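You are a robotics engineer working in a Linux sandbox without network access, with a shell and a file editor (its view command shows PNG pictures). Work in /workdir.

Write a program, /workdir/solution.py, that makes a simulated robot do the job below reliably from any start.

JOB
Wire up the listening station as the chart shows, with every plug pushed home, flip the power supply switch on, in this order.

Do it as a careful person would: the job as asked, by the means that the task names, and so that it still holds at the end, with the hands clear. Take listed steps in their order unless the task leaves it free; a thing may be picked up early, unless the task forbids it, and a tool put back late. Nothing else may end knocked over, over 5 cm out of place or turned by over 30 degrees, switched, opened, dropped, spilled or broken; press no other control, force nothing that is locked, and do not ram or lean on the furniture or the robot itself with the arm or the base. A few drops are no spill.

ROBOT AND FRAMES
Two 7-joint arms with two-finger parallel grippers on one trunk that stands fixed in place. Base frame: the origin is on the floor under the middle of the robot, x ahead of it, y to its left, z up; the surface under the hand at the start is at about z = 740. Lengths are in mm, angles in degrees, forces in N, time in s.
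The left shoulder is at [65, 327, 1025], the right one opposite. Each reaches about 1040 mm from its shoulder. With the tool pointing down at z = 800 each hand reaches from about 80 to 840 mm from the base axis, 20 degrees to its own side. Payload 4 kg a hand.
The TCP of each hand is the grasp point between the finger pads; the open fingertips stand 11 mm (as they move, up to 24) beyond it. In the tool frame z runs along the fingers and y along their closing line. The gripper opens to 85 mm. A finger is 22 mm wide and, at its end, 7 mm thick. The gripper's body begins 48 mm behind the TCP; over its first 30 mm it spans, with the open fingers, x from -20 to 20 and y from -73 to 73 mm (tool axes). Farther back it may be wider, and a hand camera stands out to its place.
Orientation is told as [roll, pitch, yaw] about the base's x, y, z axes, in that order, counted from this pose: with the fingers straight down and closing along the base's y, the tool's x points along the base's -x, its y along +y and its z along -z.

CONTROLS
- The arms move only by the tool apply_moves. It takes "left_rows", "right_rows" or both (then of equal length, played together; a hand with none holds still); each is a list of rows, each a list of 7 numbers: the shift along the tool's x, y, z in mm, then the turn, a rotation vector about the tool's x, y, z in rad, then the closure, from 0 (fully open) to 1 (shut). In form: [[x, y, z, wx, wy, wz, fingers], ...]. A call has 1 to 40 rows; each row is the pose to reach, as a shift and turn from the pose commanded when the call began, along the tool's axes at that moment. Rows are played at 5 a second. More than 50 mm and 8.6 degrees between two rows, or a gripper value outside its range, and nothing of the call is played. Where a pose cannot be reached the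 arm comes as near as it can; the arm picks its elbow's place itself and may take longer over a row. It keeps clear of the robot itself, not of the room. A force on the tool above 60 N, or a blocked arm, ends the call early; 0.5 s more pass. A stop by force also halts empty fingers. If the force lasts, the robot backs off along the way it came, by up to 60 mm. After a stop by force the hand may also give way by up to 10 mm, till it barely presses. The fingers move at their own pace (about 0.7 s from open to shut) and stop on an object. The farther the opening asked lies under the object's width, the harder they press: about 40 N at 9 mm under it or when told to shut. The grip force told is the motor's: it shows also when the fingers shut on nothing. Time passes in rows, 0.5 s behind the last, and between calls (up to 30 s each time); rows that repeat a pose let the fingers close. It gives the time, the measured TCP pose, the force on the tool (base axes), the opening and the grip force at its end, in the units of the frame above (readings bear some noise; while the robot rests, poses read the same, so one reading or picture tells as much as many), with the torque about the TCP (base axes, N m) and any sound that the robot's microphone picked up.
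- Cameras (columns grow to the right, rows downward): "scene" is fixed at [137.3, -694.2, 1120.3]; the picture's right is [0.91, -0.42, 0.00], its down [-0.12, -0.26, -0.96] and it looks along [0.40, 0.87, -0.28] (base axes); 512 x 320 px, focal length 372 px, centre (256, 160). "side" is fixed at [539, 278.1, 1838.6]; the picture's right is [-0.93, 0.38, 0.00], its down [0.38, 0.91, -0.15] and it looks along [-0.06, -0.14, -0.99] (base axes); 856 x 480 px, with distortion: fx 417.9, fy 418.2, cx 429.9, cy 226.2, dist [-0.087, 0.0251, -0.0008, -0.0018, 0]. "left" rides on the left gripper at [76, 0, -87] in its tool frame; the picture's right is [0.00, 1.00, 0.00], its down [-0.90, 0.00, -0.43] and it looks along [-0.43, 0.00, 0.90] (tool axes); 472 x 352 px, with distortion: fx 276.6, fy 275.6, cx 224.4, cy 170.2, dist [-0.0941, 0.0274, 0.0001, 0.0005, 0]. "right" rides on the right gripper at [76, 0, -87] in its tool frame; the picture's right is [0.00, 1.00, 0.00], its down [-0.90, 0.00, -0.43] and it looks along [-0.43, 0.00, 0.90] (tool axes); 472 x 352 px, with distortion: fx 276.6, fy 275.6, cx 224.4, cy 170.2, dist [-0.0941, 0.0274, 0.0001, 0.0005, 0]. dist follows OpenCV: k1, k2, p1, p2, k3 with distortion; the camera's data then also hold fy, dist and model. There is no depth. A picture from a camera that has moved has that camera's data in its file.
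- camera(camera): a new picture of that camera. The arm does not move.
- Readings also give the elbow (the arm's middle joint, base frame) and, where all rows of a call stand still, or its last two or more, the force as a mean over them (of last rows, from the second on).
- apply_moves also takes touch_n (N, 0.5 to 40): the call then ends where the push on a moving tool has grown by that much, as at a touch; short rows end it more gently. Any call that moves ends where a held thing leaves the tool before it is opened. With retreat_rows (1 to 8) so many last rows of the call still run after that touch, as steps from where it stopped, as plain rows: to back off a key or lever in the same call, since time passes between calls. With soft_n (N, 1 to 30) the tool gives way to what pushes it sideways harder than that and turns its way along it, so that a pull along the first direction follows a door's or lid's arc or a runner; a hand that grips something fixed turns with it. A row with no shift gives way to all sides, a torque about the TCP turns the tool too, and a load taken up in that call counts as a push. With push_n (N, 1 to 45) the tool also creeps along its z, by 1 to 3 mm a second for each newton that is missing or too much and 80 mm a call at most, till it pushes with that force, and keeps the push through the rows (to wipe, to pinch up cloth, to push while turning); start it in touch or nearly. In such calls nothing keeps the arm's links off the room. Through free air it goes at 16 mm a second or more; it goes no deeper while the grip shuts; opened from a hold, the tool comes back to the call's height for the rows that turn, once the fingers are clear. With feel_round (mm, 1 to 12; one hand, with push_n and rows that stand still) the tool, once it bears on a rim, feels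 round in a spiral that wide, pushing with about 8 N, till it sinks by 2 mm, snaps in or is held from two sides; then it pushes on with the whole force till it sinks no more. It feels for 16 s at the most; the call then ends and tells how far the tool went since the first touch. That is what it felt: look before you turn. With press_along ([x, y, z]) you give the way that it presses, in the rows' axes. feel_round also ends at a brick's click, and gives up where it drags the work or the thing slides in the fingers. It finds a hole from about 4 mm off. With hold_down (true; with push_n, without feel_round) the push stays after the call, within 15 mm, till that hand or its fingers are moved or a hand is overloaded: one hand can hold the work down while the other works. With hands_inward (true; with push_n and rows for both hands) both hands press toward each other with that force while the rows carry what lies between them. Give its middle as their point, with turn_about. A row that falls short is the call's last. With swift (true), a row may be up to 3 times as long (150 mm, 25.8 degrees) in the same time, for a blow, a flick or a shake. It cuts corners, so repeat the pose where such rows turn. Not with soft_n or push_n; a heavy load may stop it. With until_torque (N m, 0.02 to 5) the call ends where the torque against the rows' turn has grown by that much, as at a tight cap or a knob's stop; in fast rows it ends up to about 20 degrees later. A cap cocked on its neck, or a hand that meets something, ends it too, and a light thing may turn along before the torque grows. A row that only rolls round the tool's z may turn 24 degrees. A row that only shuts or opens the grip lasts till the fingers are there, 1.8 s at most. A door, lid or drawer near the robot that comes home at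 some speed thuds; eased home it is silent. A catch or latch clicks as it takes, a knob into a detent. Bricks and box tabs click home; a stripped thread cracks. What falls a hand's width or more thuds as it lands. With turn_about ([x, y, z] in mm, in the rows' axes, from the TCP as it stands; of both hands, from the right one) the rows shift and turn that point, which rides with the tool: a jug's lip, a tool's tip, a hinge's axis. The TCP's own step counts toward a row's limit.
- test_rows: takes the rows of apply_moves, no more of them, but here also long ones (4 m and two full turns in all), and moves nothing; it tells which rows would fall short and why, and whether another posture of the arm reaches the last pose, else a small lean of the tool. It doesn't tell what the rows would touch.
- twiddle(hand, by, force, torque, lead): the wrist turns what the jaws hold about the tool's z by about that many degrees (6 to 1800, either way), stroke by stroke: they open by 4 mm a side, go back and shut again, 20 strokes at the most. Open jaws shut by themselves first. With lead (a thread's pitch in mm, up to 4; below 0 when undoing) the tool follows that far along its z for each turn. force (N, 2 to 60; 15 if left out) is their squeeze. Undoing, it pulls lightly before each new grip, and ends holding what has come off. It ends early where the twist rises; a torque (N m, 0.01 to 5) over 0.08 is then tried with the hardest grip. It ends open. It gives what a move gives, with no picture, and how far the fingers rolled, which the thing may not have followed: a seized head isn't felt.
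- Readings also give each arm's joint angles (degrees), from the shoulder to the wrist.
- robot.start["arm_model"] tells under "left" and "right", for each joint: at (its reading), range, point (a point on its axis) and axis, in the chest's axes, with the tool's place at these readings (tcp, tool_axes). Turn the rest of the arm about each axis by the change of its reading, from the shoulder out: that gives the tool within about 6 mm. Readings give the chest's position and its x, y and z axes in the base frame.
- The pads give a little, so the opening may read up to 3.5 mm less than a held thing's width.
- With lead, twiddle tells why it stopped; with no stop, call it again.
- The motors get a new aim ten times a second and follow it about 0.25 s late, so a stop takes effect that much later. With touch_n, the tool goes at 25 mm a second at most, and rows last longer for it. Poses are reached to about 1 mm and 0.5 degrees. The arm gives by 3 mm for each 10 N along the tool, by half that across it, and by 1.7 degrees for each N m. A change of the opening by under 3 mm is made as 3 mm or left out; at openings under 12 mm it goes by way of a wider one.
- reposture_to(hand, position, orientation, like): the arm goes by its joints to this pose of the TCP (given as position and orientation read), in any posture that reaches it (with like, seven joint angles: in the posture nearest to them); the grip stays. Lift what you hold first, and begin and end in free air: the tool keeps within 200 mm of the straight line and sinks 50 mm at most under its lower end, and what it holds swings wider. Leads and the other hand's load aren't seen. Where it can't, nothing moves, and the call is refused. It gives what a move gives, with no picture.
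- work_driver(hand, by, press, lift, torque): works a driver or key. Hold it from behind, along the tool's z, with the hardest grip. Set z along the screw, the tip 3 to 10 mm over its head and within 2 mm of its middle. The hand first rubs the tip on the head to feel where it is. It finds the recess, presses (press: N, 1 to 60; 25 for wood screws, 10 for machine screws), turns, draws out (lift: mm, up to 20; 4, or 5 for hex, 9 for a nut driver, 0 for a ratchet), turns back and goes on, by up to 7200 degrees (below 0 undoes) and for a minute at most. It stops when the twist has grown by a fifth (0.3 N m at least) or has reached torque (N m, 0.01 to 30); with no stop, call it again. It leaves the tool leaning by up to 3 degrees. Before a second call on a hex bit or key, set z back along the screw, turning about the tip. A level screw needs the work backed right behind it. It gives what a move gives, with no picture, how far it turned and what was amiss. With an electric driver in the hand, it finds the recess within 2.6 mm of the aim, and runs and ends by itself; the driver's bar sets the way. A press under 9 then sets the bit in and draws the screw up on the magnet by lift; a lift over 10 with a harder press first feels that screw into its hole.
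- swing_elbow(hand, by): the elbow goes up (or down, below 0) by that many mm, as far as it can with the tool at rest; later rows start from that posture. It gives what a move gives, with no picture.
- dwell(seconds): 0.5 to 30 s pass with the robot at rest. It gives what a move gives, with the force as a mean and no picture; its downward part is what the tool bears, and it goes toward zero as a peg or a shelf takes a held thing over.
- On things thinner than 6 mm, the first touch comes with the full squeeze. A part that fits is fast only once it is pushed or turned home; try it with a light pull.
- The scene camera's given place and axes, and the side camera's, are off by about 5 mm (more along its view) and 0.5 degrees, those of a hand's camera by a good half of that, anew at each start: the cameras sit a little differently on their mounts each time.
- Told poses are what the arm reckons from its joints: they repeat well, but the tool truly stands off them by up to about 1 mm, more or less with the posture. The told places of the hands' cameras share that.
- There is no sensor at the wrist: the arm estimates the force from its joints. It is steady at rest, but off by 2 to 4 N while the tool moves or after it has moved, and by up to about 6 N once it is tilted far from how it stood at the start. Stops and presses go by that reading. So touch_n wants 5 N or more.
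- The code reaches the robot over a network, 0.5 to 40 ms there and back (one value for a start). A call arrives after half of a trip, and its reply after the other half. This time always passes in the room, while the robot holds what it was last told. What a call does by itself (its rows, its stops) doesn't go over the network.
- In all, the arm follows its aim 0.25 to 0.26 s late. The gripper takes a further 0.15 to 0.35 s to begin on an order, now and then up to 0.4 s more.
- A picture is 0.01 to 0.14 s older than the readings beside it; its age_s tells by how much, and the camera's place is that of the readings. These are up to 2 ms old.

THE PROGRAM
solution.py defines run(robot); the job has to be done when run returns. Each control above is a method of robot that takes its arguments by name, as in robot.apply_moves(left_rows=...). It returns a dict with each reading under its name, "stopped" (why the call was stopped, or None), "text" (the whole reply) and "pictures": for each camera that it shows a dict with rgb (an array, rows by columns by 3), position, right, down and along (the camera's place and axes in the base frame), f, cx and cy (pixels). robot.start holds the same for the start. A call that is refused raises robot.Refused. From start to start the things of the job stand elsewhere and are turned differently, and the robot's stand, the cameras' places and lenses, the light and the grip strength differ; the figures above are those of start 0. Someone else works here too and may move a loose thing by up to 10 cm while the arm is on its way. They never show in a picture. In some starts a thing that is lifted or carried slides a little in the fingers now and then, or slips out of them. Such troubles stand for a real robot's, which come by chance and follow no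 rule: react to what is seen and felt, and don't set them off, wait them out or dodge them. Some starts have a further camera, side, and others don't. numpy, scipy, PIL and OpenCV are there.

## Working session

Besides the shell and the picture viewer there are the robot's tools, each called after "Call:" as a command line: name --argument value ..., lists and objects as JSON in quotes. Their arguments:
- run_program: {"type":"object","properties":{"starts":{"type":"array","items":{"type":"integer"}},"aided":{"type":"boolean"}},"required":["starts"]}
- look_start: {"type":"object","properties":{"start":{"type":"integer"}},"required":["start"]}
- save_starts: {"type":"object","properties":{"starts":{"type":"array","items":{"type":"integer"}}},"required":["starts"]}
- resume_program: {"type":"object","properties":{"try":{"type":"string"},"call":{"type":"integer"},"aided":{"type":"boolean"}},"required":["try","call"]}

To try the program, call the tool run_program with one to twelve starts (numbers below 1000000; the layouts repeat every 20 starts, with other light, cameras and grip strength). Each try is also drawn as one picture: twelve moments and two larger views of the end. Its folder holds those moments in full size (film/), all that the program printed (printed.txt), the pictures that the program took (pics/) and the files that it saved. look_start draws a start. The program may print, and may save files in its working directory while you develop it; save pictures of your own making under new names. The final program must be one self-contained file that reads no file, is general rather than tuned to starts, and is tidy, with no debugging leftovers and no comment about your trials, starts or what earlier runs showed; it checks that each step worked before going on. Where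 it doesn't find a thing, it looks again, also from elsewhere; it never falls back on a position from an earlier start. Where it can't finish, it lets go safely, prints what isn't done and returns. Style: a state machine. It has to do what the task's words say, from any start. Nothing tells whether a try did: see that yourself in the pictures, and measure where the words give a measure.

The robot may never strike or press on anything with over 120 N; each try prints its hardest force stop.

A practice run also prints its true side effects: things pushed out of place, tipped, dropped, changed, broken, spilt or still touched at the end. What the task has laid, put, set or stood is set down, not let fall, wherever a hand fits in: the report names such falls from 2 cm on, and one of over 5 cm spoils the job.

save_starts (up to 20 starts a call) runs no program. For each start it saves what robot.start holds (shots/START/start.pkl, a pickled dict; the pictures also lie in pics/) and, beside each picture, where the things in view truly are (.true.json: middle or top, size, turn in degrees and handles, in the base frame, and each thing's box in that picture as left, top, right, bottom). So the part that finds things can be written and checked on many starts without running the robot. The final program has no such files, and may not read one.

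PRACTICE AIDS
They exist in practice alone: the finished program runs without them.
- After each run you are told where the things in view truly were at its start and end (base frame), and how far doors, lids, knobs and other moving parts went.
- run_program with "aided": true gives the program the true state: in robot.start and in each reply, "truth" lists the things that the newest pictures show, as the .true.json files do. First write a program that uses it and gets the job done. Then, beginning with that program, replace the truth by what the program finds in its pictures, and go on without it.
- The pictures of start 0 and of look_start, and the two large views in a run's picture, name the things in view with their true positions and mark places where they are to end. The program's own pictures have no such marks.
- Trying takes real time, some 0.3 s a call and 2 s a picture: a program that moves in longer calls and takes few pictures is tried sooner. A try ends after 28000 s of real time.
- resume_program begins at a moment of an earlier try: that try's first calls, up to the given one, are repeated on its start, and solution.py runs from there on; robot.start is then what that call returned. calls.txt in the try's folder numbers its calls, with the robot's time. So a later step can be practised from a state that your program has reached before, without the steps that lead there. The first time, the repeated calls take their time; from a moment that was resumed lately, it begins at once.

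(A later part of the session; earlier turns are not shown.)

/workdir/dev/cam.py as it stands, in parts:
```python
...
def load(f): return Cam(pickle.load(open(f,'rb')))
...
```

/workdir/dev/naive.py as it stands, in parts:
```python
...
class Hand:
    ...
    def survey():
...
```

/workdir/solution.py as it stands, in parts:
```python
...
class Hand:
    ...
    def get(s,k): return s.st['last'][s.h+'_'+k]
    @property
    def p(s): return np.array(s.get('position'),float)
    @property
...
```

```bash
mkdir -p /workdir/src && cd /workdir/src && cat > a_head.py <<'E'
"""Wire up the listening station as its chart shows, then switch the power supply on.

Everything is worked out in the station's frame: the origin lies on the table under the
middle of the supply's front, x runs into the devices, y to the left and z up. Lengths are
in mm, angles in degrees. A pose is [x, y, z, roll, pitch, yaw].

Leads that are lifted out from under each other interlock. So a lead is only plugged in
once its loop will cover no loose lead; leads that are in the way are first put aside.
A lead travels in hops, one plug at a time, so that its other plug is never dragged.
"""
import heapq
import itertools
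from dataclasses import dataclass, field

import cv2
import numpy as np
from scipy import ndimage, sparse
from scipy.optimize import least_squares
from scipy.sparse.csgraph import dijkstra
from scipy.spatial.transform import Rotation

# ---------------------------------------------------------------------------- the station

TABLE_HEIGHT = 740.0
TABLE_FRONT, TABLE_LEFT, TABLE_RIGHT = -275.0, 258.0, -900.0
SOCKET_HEIGHT = 30.0
SWITCH = np.array([42.0, 0.0, 64.0])

# Front parts of the devices: y from, y to, height, colour as a ratio to the table's green.
DEVICES = {
    "supply": (-59, 59, 62, (0.72, 0.51, 0.68)),
    "screen": (-222, -94, 56, (2.13, 1.48, 1.83)),
    "computer": (-458, -245, 57, (1.06, 0.89, 1.35)),
    "receiver": (-592, -483, 61, (1.00, 0.76, 0.73)),
    "speaker": (-705, -622, 120, (1.06, 0.59, 0.64)),
}

# Sockets: y, kind of hole, brightness of the panel round it.
SOCKETS = {
    "supply out A": (26.2, "power", 0.25),
    "supply out B": (-26.2, "power", 0.25),
    "screen power": (-129.5, "power", 1.0),
    "screen video": (-185.5, "video", 1.0),
    "computer power": (-268.8, "power", 0.55),
    "computer video": (-311.0, "video", 0.55),
    "computer net": (-355.0, "net", 0.55),
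    "computer mic": (-396.6, "jack", 0.55),
    "computer sound": (-436.3, "jack", 0.55),
    "receiver net": (-514.4, "net", 0.55),
    "receiver phones": (-562.4, "jack", 0.55),
    "speaker in": (-664.6, "jack", 0.25),
}
# Holes: half width, half height, round or not.
HOLES = {"power": (3.2, 3.2, True), "jack": (2.2, 2.2, True),
         "video": (7.5, 2.75, False), "net": (6.5, 4.6, False)}

# The chart: each lead's left and right socket.
CHART = {
    "yellow": ("supply out A", "screen power"),
    "red": ("supply out B", "computer power"),
    "grey": ("screen video", "computer video"),
    "blue": ("computer net", "receiver net"),
    "white": ("computer sound", "speaker in"),
}


@dataclass(frozen=True)
class PlugKind:
    width: float
    height: float
    tip: float        # length of the part that enters the socket
    hue: float        # direction of its tint against the table
    tint: float       # strength of that tint


PLUGS = {
    "yellow": PlugKind(12, 12, 10, -42, 1.30),
    "red": PlugKind(12, 12, 10, 5, 1.45),
    "grey": PlugKind(21, 11, 9, 38, 0.50),
    "blue": PlugKind(15, 13, 13, 90, 0.95),
    "white": PlugKind(11, 11, 14, 35, 0.85),
}
BODY, BOOT = 28.0, 10.0   # lengths of a plug's body and of the sleeve behind it

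# ------------------------------------------------------------------------------ the robot

TOOL_DOWN = np.diag([-1.0, 1.0, -1.0])
WORK_POSTURE = [-61, 30, -90, 97, -150, -83, -36]   # elbow out, wrist free to turn both ways
FULL_OPENING = 85.0
FINGERTIP = 24.0          # beyond the TCP, with the fingers nearly shut


def rotation(angles):
    return Rotation.from_euler("xyz", angles, degrees=True).as_matrix()


def tool_axes(pose):
    return rotation(pose[3:]) @ TOOL_DOWN


def heading(yaw):
    return np.array([np.cos(np.radians(yaw)), np.sin(np.radians(yaw))])


def wrap(angle):
    return (angle + 180.0) % 360.0 - 180.0


def shifted(pose, x=0.0, y=0.0, z=0.0):
    return np.asarray(pose, float) + [x, y, z, 0, 0, 0]


def grid(xs, ys, zs):
    """All points of these coordinates; single values give no axis."""
    return np.stack(np.meshgrid(xs, ys, zs, indexing="ij"), -1).squeeze().astype(float)


E
cat > b_view.py <<'E'
# --------------------------------------------------------------------------------- seeing

class View:
    """A hand camera's picture, with the camera's place in the station's frame."""

    def __init__(self, picture, mount, station):
        self.picture = picture
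        self.rgb = picture["rgb"].astype(np.float32)
        u, _, v = np.linalg.svd([picture["right"], picture["down"], picture["along"]])
        axes = u @ v
        turn = rotation([0, 0, station[3]])
        self.position = (picture["position"] + mount[:3] @ axes - station[:3]) @ turn
        self.axes = Rotation.from_rotvec(np.radians(mount[3:])).as_matrix() @ axes @ turn

    def project(self, points):
        picture = self.picture
        local = (np.asarray(points, float) - self.position) @ self.axes.T
        depth = np.maximum(local[..., 2], 1.0)
        x, y = (np.clip(local[..., i] / depth, -1.5, 1.5) for i in (0, 1))
        k1, k2, p1, p2, k3 = picture.get("dist", np.zeros(5))
        r2 = x * x + y * y
        gain = 1 + r2 * (k1 + r2 * (k2 + r2 * k3))
        u = x * gain + 2 * p1 * x * y + p2 * (r2 + 2 * x * x)
        v = y * gain + 2 * p2 * x * y + p1 * (r2 + 2 * y * y)
        return np.stack([picture["f"] * u + picture["cx"],
                         picture.get("fy", picture["f"]) * v + picture["cy"]], -1)

    def shows(self, point, margin=12):
        u, v = self.project(point)
        rows, columns = self.rgb.shape[:2]
        return margin < u < columns - margin and margin < v < rows - margin

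    def sample(self, points, image=None, outside=0.0):
        """The picture (or an image derived from it) at a 2-D array of points."""
        pixels = self.project(points).astype(np.float32)
        return cv2.remap(self.rgb if image is None else image, pixels[..., 0], pixels[..., 1],
                         cv2.INTER_LINEAR, borderValue=(outside,) * 3)

    def ratio(self):
        """The picture divided by the table's colour, which cancels light and colour cast."""
        rgb = cv2.blur(self.rgb, (3, 3)) + 4
        chroma = np.log(rgb[..., ::2] / rgb[..., 1:2])
        green = (chroma.max(-1) < -0.08) & (chroma.sum(-1) < -0.35) & (rgb[..., 1] > 50)
        if green.sum() < 500:
            return np.zeros_like(self.rgb)
        green &= np.abs(chroma - np.median(chroma[green], 0)).max(-1) < 0.07
        weight = cv2.erode(green.astype(np.float32), np.ones((3, 3)))[..., None]
        table = np.concatenate([self.rgb * weight, weight], -1)
        small = cv2.GaussianBlur(cv2.resize(table, None, fx=0.125, fy=0.125,
                                            interpolation=cv2.INTER_AREA), (0, 0), 3)
        small += 0.01 * np.append(np.median(self.rgb[green], 0), 1).astype(np.float32)
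        return self.rgb / cv2.resize(small[..., :3] / small[..., 3:], self.rgb.shape[1::-1])


def station_patches():
    """Points on the devices' tops and on the table before them, with their colours."""
    patches = [(grid([-22, -13, -4], np.arange(-720, 80, 16), 0), (1, 1, 1))]
    for low, high, top, colour in DEVICES.values():
        patches.append((grid([4, 13, 22], np.linspace(low + 4, high - 4, 12), top), colour))
        patches.append((grid(0, np.linspace(low + 4, high - 4, 12), [4, 10]), None))
    patches.append((SWITCH + grid([-8, -3, 3, 8], [-5, -2, 2, 5], 0), (2.15, 0.78, 0.95)))
    return patches


def find_station(pictures):
    """The station's rough place [x, y, z, yaw] by its colours, and how well they match."""
    views = [View(picture, np.zeros(6), np.zeros(4)) for picture in pictures]
    logs = [np.log(cv2.blur(view.ratio(), (3, 3)) + 0.02) for view in views]
    layers = []
    for points, colour in station_patches():
        images = []
        for log in logs:
            gap = log - np.log(np.add(colour or (1, 1, 1), 0.02)).astype(np.float32)
            light = gap.mean(-1)
            like = np.exp(-((gap - light[..., None]) ** 2).sum(-1) / 0.025 - light ** 2 / 0.25)
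            images.append(like if colour else 1 - like)
        layers.append((points.reshape(-1, 3), images))

    def best(xs, ys, yaws):
        origins = grid(xs, ys, TABLE_HEIGHT).reshape(-1, 1, 3)
        results = []
        for yaw in yaws:
            score = 0
            for points, images in layers:
                placed = origins + points @ rotation([0, 0, yaw]).T
                score = score + np.max([view.sample(placed, image)
                                        for view, image in zip(views, images)], 0).sum(1)
            results.append((score.max(), *origins[score.argmax(), 0], yaw))
        return max(results)

    _, x, y, _, yaw = best(np.arange(380, 860, 12), np.arange(-50, 700, 15), range(-12, 13, 3))
    near = np.arange(-18, 19, 2)
    score, *station = best(x + near, y + near, yaw + np.arange(-3, 3.1, 0.5))
    return np.array(station), score / sum(len(points) for points, _ in layers)


def socket_place(name):
    return np.array([0.0, SOCKETS[name][0], SOCKET_HEIGHT])


def find_socket(view, name, radius):
    """Where the picture shows that socket, within a radius of its place; else None."""
    pitch = 0.25
    _, kind, panel = SOCKETS[name]
    half_width, half_height, is_round = HOLES[kind]
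    place = socket_place(name)
    if not view.shows(place) or np.linalg.norm(place - view.position) > 300:
        return None

    def patch(margin):
        spans = (int((half + margin) / pitch) for half in (half_width, half_height))
        return grid(0, *(np.arange(-n, n + 1) * pitch for n in spans))

    y, z = np.abs(patch(3))[..., 1], np.abs(patch(3))[..., 2]
    edge = np.hypot(y, z) - half_width if is_round else np.maximum(y - half_width, z - half_height)
    model = np.select([edge < 0, edge < 0.8], [0.15, 0.8], panel).astype(np.float32)
    match = cv2.matchTemplate(view.sample(place + patch(3 + radius)).mean(-1),
                              cv2.GaussianBlur(model, (0, 0), 0.45 / pitch), cv2.TM_CCOEFF_NORMED)
    peak = np.array(np.unravel_index(match.argmax(), match.shape))
    last = np.array(match.shape) - 1
    if match.max() < 0.72 or (peak == 0).any() or (peak == last).any():
        return None
    return place + np.append(0, (peak - last / 2) * pitch)


def calibrate(pictures, station):
    """Fit the camera's mount and the station's place to the sockets seen in the pictures."""
    fit = np.concatenate([np.zeros(6), station])
    for radius in (14, 6, 3):
        sightings = []
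        for picture in pictures:
            view = View(picture, fit[:6], fit[6:])
            found = {name: find_socket(view, name, radius) for name in SOCKETS}
            names = [name for name in found if found[name] is not None]
            if names:
                sightings.append((picture, [socket_place(name) for name in names],
                                  view.project([found[name] for name in names])))
        if len(sightings) < 4:
            return None

        def errors(guess):
            return np.concatenate([View(picture, guess[:6], guess[6:]).project(places) - pixels
                                   for picture, places, pixels in sightings]).ravel()

        def misfit(guess):
            return np.concatenate([errors(guess) / 0.5, guess[:3] / 3, guess[3:6] / 0.3,
                                   [(guess[8] - TABLE_HEIGHT) / 3]])

        fit = least_squares(misfit, fit, loss="soft_l1").x
    left = np.abs(errors(fit))
    return (fit[:6], fit[6:]) if len(left) >= 28 and np.median(left) < 0.7 else None


E
cat > d_arm.py <<'E'
# --------------------------------------------------------------------------------- moving

class Arm:
    """One arm with its hand camera. Each keeps its own fit of the station's place."""

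    def __init__(self, rig, name):
        self.rig, self.name = rig, name
        self.side = 1 if name == "left" else -1
        self.mount = np.zeros(6)
        self.station = np.zeros(4)
        self.opening_asked = FULL_OPENING

    def reading(self, key):
        return self.rig.reply[f"{self.name}_{key}"]

    def from_base(self, pose):
        position = (np.asarray(pose[:3]) - self.station[:3]) @ rotation([0, 0, self.station[3]])
        return np.concatenate([position, np.subtract(pose[3:], [0, 0, self.station[3]])])

    @property
    def pose(self):
        return self.from_base([*self.reading("position"), *self.reading("orientation")])

    @property
    def force(self):
        force = self.rig.reply.get(f"{self.name}_mean force", self.reading("wrist_force"))
        return force @ rotation([0, 0, self.station[3]])

    def rows(self, path, step):
        """Rows that lead through the poses of the path, from where the tool stands."""
        start = here = self.pose
        axes, rows = tool_axes(start), []
        for goal in np.array(path, float):
            way = goal - here
            count = int(max(np.linalg.norm(way[:3]) / step, np.linalg.norm(way[3:]) / 7.5)) + 1
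            for pose in np.linspace(here, goal, count + 1)[1:]:
                turn = Rotation.from_matrix(axes.T @ tool_axes(pose)).as_rotvec()
                rows.append([*((pose[:3] - start[:3]) @ axes).tolist(), *turn.tolist(),
                             1 - self.opening_asked / FULL_OPENING])
            here = goal
        return rows

    def move(self, *path, **options):
        return self.rig.move({self: path}, **options)

    def nudge(self, x=0.0, y=0.0, z=0.0, **options):
        """Shift the commanded pose, whether or not the tool is free to follow."""
        return self.move(shifted(self.pose, x, y, z), **options)

    def place(self, pose):
        """Take out what a move has left of its way to this pose."""
        for _ in range(3):
            error = pose - self.pose
            if np.abs(error[:3]).max() < 0.6 and np.abs(error[3:]).max() < 0.6:
                break
            if not self.move(pose, step=10, settle=1):
                return False
        return np.abs(pose - self.pose).max() < 2.5

    def grip(self, opening):
        self.opening_asked = opening
        self.nudge(settle=2)
        return self.reading("opening")

    def picture(self):
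        return self.rig.robot.camera(camera=self.name)["pictures"][self.name]

    def look(self):
        return View(self.picture(), self.mount, self.station)


class Rig:
    """The robot with its two arms and its latest readings."""

    def __init__(self, robot):
        self.robot, self.reply = robot, robot.start
        self.arms = [Arm(self, "left"), Arm(self, "right")]

    def move(self, paths, step=45.0, settle=0, **options):
        """Play the arms' paths together. Tells whether they ran to their end."""
        rows = {f"{arm.name}_rows": arm.rows(path, step) for arm, path in paths.items()}
        count = max(map(len, rows.values())) + settle
        if count > 40:
            return self.move({arm: path[:-1] or [(arm.pose + path[0]) / 2]
                              for arm, path in paths.items()}, step, **options) \
                and self.move({arm: path[-1:] for arm, path in paths.items()}, step, settle, **options)
        rows = {key: value + value[-1:] * (count - len(value)) for key, value in rows.items()}
        self.reply = self.robot.apply_moves(**rows, **options)
        return not self.reply["stopped"]

    def heard(self, sound):
        return sound in str(self.reply.get("heard", ""))


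E
cat > z_collect.py <<'E'
CALIBRATION_POSES = [(-70, 0, 130, 0, 0, 0), (-70, 0, 110, 25, -20, 0), (-70, 40, 95, 0, -25, -35), (-60, 0, 65, 0, -40, 0),
    (-70, -40, 95, 0, -25, 35), (-70, 0, 110, -25, -20, 0)]
def run(robot):
    import pickle, time
    rig=Rig(robot); L,R=rig.arms
    tt=robot.start['truth']; tt=tt if isinstance(tt,list) else tt['things']
    sw=[t for t in tt if 'switch' in t['name']]
    def save(a,name):
        r=robot.camera(camera=a.name); d=dict(r['pictures'][a.name]); d.update(hand=a.name,mount=a.mount,station=a.station,truth=r['truth'],pose=a.pose)
        pickle.dump(d,open(name+'_'+a.name+'.pkl','wb')); return d
    for a in (R,L):
        rig.reply=robot.reposture_to(hand=a.name,position=[430,a.side*330,1080],orientation=[0,0,0],like=WORK_POSTURE)
    rig.move({a:[(430,a.side*250,1080,0,-12,0)] for a in rig.arms},settle=1)
    P=[save(a,'first') for a in rig.arms]; t=time.process_time()
    st,q=find_station(P); print('station',st,round(q,2),'truth',sw and sw[0]['centre'],'cpu',round(time.process_time()-t,2))
    if sw and np.hypot(st[0]+42-sw[0]['centre'][0],st[1]-sw[0]['centre'][1])>15: print('WRONG'); st=np.array([sw[0]['centre'][0]-42,sw[0]['centre'][1],740,0.])
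    for a in rig.arms: a.station=st
    C={a:[] for a in rig.arms}
    for i,p in enumerate(CALIBRATION_POSES):
        goal={a:[shifted(p,y=-335+a.side*205)] for a in rig.arms}
        ok=rig.move(goal,settle=1)
        err=[np.abs(a.pose-goal[a][0]).max().round(1) for a in rig.arms]
        if not ok or max(err)>3: print('cal',i,ok,err,[k for k in rig.reply if 'hand' in k],rig.reply['stopped'])
        for a in rig.arms: C[a].append(save(a,'cal%d'%i))
    for a in rig.arms:
        t=time.process_time(); r=calibrate(C[a],st); print(a.name,r and np.round(np.r_[r],2),'cpu',round(time.process_time()-t,2))
        if r: a.mount,a.station=r
    goal={a:[(-130,-320+a.side*280,300,0,10,0)] for a in rig.arms}
    rig.move(goal,settle=1); print([np.abs(a.pose-goal[a][0]).max().round(1) for a in rig.arms],rig.reply['time'])
    for a in rig.arms: save(a,'survey')
E
cat a_head.py b_view.py d_arm.py z_collect.py > ../solution.py; cd ..; python3 - <<'E'
import solution as S, pickle, glob, numpy as np, time
for run,X,Y in [(0,630,435),(2,630,235),(9,580,285)]:
    P=[pickle.load(open(f,'rb')) for f in sorted(glob.glob(f'runs/006_start{run}/*survey.pkl'))[:2]]
    t=time.time(); st,q=S.find_station(P); print(X,Y,st,q,time.time()-t)
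    D=[pickle.load(open(f,'rb')) for f in sorted(glob.glob(f'runs/006_start{run}/*cal.pkl'))]
    for h in ('left','right'):
        t=time.time(); r=S.calibrate([d for d in D if d['hand']==h],st); print('  ',r and np.round(np.r_[r],2),round(time.time()-t,2))
E
```

```text
630 435 [6.32e+02 4.38e+02 7.40e+02 5.00e-01] 0.78617066 1.244384765625
   [ 9.5000e-01 -1.3500e+00 -8.0000e-01 -1.2000e-01 -2.0000e-01 -2.0000e-02
  6.3063e+02  4.3548e+02  7.3910e+02 -1.0000e-01] 0.35
   [-2.5700e+00 -4.0600e+00  3.8700e+00  1.4000e-01 -3.9000e-01  2.8000e-01
  6.2220e+02  4.3415e+02  7.4033e+02  9.2000e-01] 0.33
630 235 [630. 237. 740.   0.] 0.770506 1.050475835800171
   [-1.9800e+00  8.0000e-01  1.1000e+00 -2.0000e-02 -4.0000e-01 -1.3000e-01
  6.3050e+02  2.3567e+02  7.3931e+02 -1.1000e-01] 0.3
   [-2.0300e+00  2.6000e-01 -2.7000e-01 -1.0000e-02  5.0000e-02  2.4000e-01
  6.2869e+02  2.3484e+02  7.3949e+02  1.3000e-01] 0.28
580 285 [5.80e+02 2.86e+02 7.40e+02 5.00e-01] 0.7859711 1.0305168628692627
   [ 4.1000e-01 -2.8100e+00 -5.0000e-01  1.9000e-01 -3.2000e-01  1.7000e-01
  5.7982e+02  2.8573e+02  7.3893e+02  2.0000e-02] 0.31
   [-3.9000e-01 -2.5500e+00  3.1500e+00  4.0000e-02 -6.0000e-02  1.6000e-01
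  5.7844e+02  2.8396e+02  7.4007e+02  2.5000e-01] 0.29
```

```bash
cd /workdir/src && python3 - <<'E'
s=open('b_view.py').read()
i=s.index('def calibrate(')
s=s[:i]+'''def calibrate(pictures, station):
    """Fit the station's place and the cameras' mounts to the sockets in each hand's pictures.

    Gives a mount and a place of the station for each hand; the places may differ a little,
    which takes up the arms' own errors. Gives None if too few sockets were seen.
    """
    def unpack(guess):
        return [(own[:6], guess[:4] + np.append(own[6:], 0)) for own in guess[4:].reshape(2, 9)]

    def errors(guess):
        hands = unpack(guess)
        return np.concatenate([View(picture, *hands[hand]).project(places) - pixels
                               for hand, picture, places, pixels in sightings]).ravel()

    def misfit(guess):
        doubt = np.tile(np.repeat([3.0, 0.3, 0.7], 3), 2)
        return np.concatenate([errors(guess) / 0.5, guess[4:] / doubt,
                               [(guess[2] - TABLE_HEIGHT) / 3]])

    fit = np.concatenate([station, np.zeros(18)])
    for radius in (14, 6, 3):
        sightings = []
        for hand, placement in enumerate(unpack(fit)):
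            for picture in pictures[hand]:
                view = View(picture, *placement)
                found = {name: find_socket(view, name, radius) for name in SOCKETS}
                names = [name for name in found if found[name] is not None]
                if names:
                    sightings.append((hand, picture, [socket_place(name) for name in names],
                                      view.project([found[name] for name in names])))
        if min(sum(seen[0] == hand for seen in sightings) for hand in (0, 1)) < 4:
            return None
        fit = least_squares(misfit, fit, loss="soft_l1").x
    return unpack(fit) if np.median(np.abs(errors(fit))) < 0.7 else None


'''
s=s.replace('''        self.rgb = picture["rgb"].astype(np.float32)
''','')
s=s.replace('''    def project(self, points):''','''    @cached_property
    def rgb(self):
        return self.picture["rgb"].astype(np.float32)

    def project(self, points):''')
s=s.replace('''    def ratio(self):''','''    @cached_property
    def ratio(self):''').replace('view.ratio()','view.ratio')
open('b_view.py','w').write(s)
s=open('a_head.py').read().replace('from dataclasses import dataclass, field\n','from dataclasses import dataclass, field\nfrom functools import cached_property\n'); open('a_head.py','w').write(s)
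s=open('d_arm.py').read()
i=s.index('        if count > 40:'); j=s.index('        rows = {key: value +')
s=s[:i]+s[j:]; open('d_arm.py','w').write(s)
s=open('z_collect.py').read()
i=s.index('    for a in rig.arms:\n        t=time'); j=s.index('    goal={a:[(-130')
s=s[:i]+'''    t=time.process_time(); r=calibrate([C[a] for a in rig.arms],st); print('cpu',round(time.process_time()-t,2))
    for a,v in zip(rig.arms,r or []): a.mount,a.station=v; print(a.name,np.round(np.r_[v],2).tolist())
'''+s[j:]; open('z_collect.py','w').write(s)
E
cat a_head.py b_view.py d_arm.py z_collect.py > ../solution.py; cd ..; python3 - <<'E'
import solution as S, pickle, glob, numpy as np, time
for run,X,Y in [(0,630,435),(2,630,235),(9,580,285)]:
    D=[pickle.load(open(f,'rb')) for f in sorted(glob.glob(f'runs/006_start{run}/*cal.pkl'))]
    t=time.time(); r=S.calibrate([[d for d in D if d['hand']==h] for h in ('left','right')],np.array([X+3,Y-3,740,.5]))
    for v in r: print('  ',np.round(np.r_[v],2).tolist(),round(time.time()-t,2))
E
```

```text
   [-0.31, -1.29, -0.91, -0.09, -0.48, 0.24, 629.89, 435.39, 739.27, 0.27] 0.78
   [-0.72, -4.83, 4.01, 0.32, -0.01, -0.17, 627.99, 434.5, 740.28, 0.27] 0.78
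   [-2.09, 0.76, 1.02, -0.03, -0.38, -0.08, 630.24, 235.47, 739.27, -0.04] 0.85
   [-1.58, 0.27, -0.27, -0.02, 0.14, 0.15, 630.1, 234.96, 739.47, -0.04] 0.85
   [0.05, -2.44, -0.57, 0.16, -0.39, 0.22, 579.7, 285.67, 739.15, 0.11] 0.75
   [0.06, -2.81, 3.21, 0.08, -0.0, 0.07, 579.63, 284.19, 739.99, 0.11] 0.75
```

Call:
run_program --starts '[1,4,6]' --aided true

```text
start 1: the program ran to its end; ended at 47 s after 26 calls; force stops 0; side effects: none; picture: runs/008_start1/film.png
truly, at the start (base frame, mm): yellow lead middle [322.0, 140.0, 744.0]; yellow plug middle [439.0, 162.0, 746.0], turned -87.0 degrees; yellow plug middle [425.0, 101.0, 746.0], turned -97.0 degrees; red lead middle [308.0, -177.0, 742.0]; red plug middle [423.0, -179.0, 746.0], turned -108.0 degrees; red plug middle [402.0, -244.0, 746.0], turned -108.0 degrees; grey lead middle [372.0, 216.0, 743.0]; grey plug middle [468.0, 280.0, 745.0], turned -74.0 degrees; grey plug middle [486.0, 215.0, 745.0], turned -76.0 degrees; blue lead middle [242.0, -364.0, 741.0]; blue plug middle [357.0, -344.0, 746.0], turned -97.0 degrees; blue plug middle [349.0, -412.0, 746.0], turned -97.0 degrees; white lead middle [359.0, 23.0, 742.0]; white plug middle [477.0, 23.0, 745.0], turned -106.0 degrees; white plug middle [456.0, -42.0, 745.0], turned -107.0 degrees; power supply switch middle [572.0, 285.0, 804.0], turned to -12.0 degrees (shut -12.0, open 12.0)
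truly, at the end (base frame, mm): yellow lead middle [322.0, 140.0, 744.0]; yellow plug middle [439.0, 162.0, 746.0], turned -87.0 degrees; yellow plug middle [425.0, 101.0, 746.0], turned -97.0 degrees; red lead middle [308.0, -177.0, 742.0]; red plug middle [423.0, -179.0, 746.0], turned -108.0 degrees; red plug middle [402.0, -244.0, 746.0], turned -108.0 degrees; grey lead middle [372.0, 216.0, 743.0]; grey plug middle [468.0, 280.0, 745.0], turned -74.0 degrees; grey plug middle [486.0, 215.0, 745.0], turned -76.0 degrees; blue lead middle [242.0, -364.0, 741.0]; blue plug middle [357.0, -344.0, 746.0], turned -97.0 degrees; blue plug middle [349.0, -412.0, 746.0], turned -97.0 degrees; white lead middle [359.0, 23.0, 742.0]; white plug middle [477.0, 23.0, 745.0], turned -106.0 degrees; white plug middle [456.0, -42.0, 745.0], turned -107.0 degrees; power supply switch middle [572.0, 285.0, 804.0], turned to -12.0 degrees (shut -12.0, open 12.0)
truly, parts that move: power supply switch turns from -12 (shut) to 12 (open) degrees: -12 at the start, -12 to -12 on the way, -12 at the end
station [526. 278. 740.   0.] 0.84 truth [572.0, 285.0, 804.0] cpu 1.05
cal 3 True [np.float64(6.3), np.float64(10.9)] ['right hand out of reach, approached as far as the arm can'] None
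cpu 0.59
left [1.67, -1.46, 6.96, 0.06, -0.44, -0.17, 529.04, 285.66, 739.59, -0.02]
right [0.28, 2.16, -0.55, 0.2, -0.34, 0.2, 528.92, 284.27, 740.18, -0.02]
[np.float64(1.6), np.float64(1.9)] 47.0

start 4: the program ran to its end; ended at 41 s after 26 calls; force stops 0; side effects: none; picture: runs/008_start4/film.png
truly, at the start (base frame, mm): yellow lead middle [444.0, 141.0, 746.0]; yellow plug middle [534.0, 219.0, 746.0], turned -66.0 degrees; yellow plug middle [562.0, 157.0, 746.0], turned -66.0 degrees; red lead middle [350.0, -126.0, 742.0]; red plug middle [428.0, -41.0, 746.0], turned -59.0 degrees; red plug middle [463.0, -99.0, 746.0], turned -59.0 degrees; grey lead middle [431.0, 442.0, 742.0]; grey plug middle [546.0, 447.0, 745.0], turned -104.0 degrees; grey plug middle [529.0, 382.0, 745.0], turned -104.0 degrees; blue lead middle [429.0, -342.0, 743.0]; blue plug middle [534.0, -291.0, 746.0], turned -81.0 degrees; blue plug middle [545.0, -358.0, 746.0], turned -81.0 degrees; white lead middle [392.0, 107.0, 742.0]; white plug middle [509.0, 108.0, 745.0], turned -106.0 degrees; white plug middle [490.0, 42.0, 745.0], turned -106.0 degrees; power supply switch middle [672.0, 385.0, 804.0], turned to -12.0 degrees (shut -12.0, open 12.0)
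truly, at the end (base frame, mm): yellow lead middle [444.0, 141.0, 746.0]; yellow plug middle [534.0, 219.0, 746.0], turned -66.0 degrees; yellow plug middle [562.0, 157.0, 746.0], turned -66.0 degrees; red lead middle [350.0, -126.0, 742.0]; red plug middle [428.0, -41.0, 746.0], turned -59.0 degrees; red plug middle [463.0, -99.0, 746.0], turned -59.0 degrees; grey lead middle [431.0, 442.0, 742.0]; grey plug middle [546.0, 447.0, 745.0], turned -104.0 degrees; grey plug middle [529.0, 382.0, 745.0], turned -104.0 degrees; blue lead middle [429.0, -342.0, 743.0]; blue plug middle [534.0, -291.0, 746.0], turned -81.0 degrees; blue plug middle [545.0, -358.0, 746.0], turned -81.0 degrees; white lead middle [392.0, 107.0, 742.0]; white plug middle [509.0, 108.0, 745.0], turned -106.0 degrees; white plug middle [490.0, 42.0, 745.0], turned -106.0 degrees; power supply switch middle [672.0, 385.0, 804.0], turned to -12.0 degrees (shut -12.0, open 12.0)
truly, parts that move: power supply switch turns from -12 (shut) to 12 (open) degrees: -12 at the start, -12 to -12 on the way, -12 at the end
station [6.28e+02 3.83e+02 7.40e+02 5.00e-01] 0.87 truth [672.0, 385.0, 804.0] cpu 1.38
cpu 0.61
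left [-0.27, 0.64, 3.21, 0.01, -0.13, 0.01, 629.47, 385.48, 739.22, -0.12]
right [0.34, 2.3, -5.31, -0.47, -0.11, 0.25, 630.23, 384.01, 740.24, -0.12]
[np.float64(0.7), np.float64(0.5)] 40.5

start 6: the program ran to its end; ended at 48 s after 26 calls; force stops 0; side effects: none; picture: runs/008_start6/film.png
truly, at the start (base frame, mm): yellow lead middle [492.0, 121.0, 746.0]; yellow plug middle [608.0, 158.0, 746.0], turned -98.0 degrees; yellow plug middle [599.0, 91.0, 746.0], turned -98.0 degrees; red lead middle [387.0, -231.0, 740.0]; red plug middle [501.0, -222.0, 746.0], turned -103.0 degrees; red plug middle [487.0, -289.0, 746.0], turned -103.0 degrees; grey lead middle [423.0, 165.0, 742.0]; grey plug middle [500.0, 250.0, 745.0], turned -59.0 degrees; grey plug middle [535.0, 192.0, 745.0], turned -59.0 degrees; blue lead middle [402.0, -399.0, 742.0]; blue plug middle [517.0, -383.0, 746.0], turned -99.0 degrees; blue plug middle [507.0, -450.0, 746.0], turned -99.0 degrees; white lead middle [493.0, 15.0, 742.0]; white plug middle [603.0, -24.0, 745.0], turned -126.0 degrees; white plug middle [563.0, -79.0, 745.0], turned -126.0 degrees; power supply switch middle [722.0, 235.0, 804.0], turned to -12.0 degrees (shut -12.0, open 12.0)
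truly, at the end (base frame, mm): yellow lead middle [492.0, 121.0, 746.0]; yellow plug middle [608.0, 158.0, 746.0], turned -98.0 degrees; yellow plug middle [599.0, 91.0, 746.0], turned -98.0 degrees; red lead middle [387.0, -231.0, 740.0]; red plug middle [501.0, -222.0, 746.0], turned -103.0 degrees; red plug middle [487.0, -289.0, 746.0], turned -103.0 degrees; grey lead middle [423.0, 165.0, 742.0]; grey plug middle [500.0, 250.0, 745.0], turned -59.0 degrees; grey plug middle [535.0, 192.0, 745.0], turned -59.0 degrees; blue lead middle [402.0, -399.0, 742.0]; blue plug middle [517.0, -383.0, 746.0], turned -99.0 degrees; blue plug middle [507.0, -450.0, 746.0], turned -99.0 degrees; white lead middle [493.0, 15.0, 742.0]; white plug middle [603.0, -24.0, 745.0], turned -126.0 degrees; white plug middle [563.0, -79.0, 745.0], turned -126.0 degrees; power supply switch middle [722.0, 235.0, 804.0], turned to -12.0 degrees (shut -12.0, open 12.0)
truly, parts that move: power supply switch turns from -12 (shut) to 12 (open) degrees: -12 at the start, -12 to -12 on the way, -12 at the end
station [ 6.78e+02  2.37e+02  7.40e+02 -5.00e-01] 0.84 truth [722.0, 235.0, 804.0] cpu 1.1
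cpu 0.53
left [-2.1, -2.6, -1.15, 0.05, -0.26, 0.25, 679.0, 235.4, 739.47, -0.02]
right [1.13, 2.35, -0.87, 0.16, 0.15, -0.1, 678.89, 235.5, 739.88, -0.02]
[np.float64(1.2), np.float64(0.7)] 48.0
```

```bash
cd /workdir/src && sed -i 's/(-60, 0, 65, 0, -40, 0)/(-55, 0, 70, 0, -28, 0)/' z_collect.py && cat a_head.py b_view.py d_arm.py z_collect.py > ../solution.py
```

```text
(no output)
```

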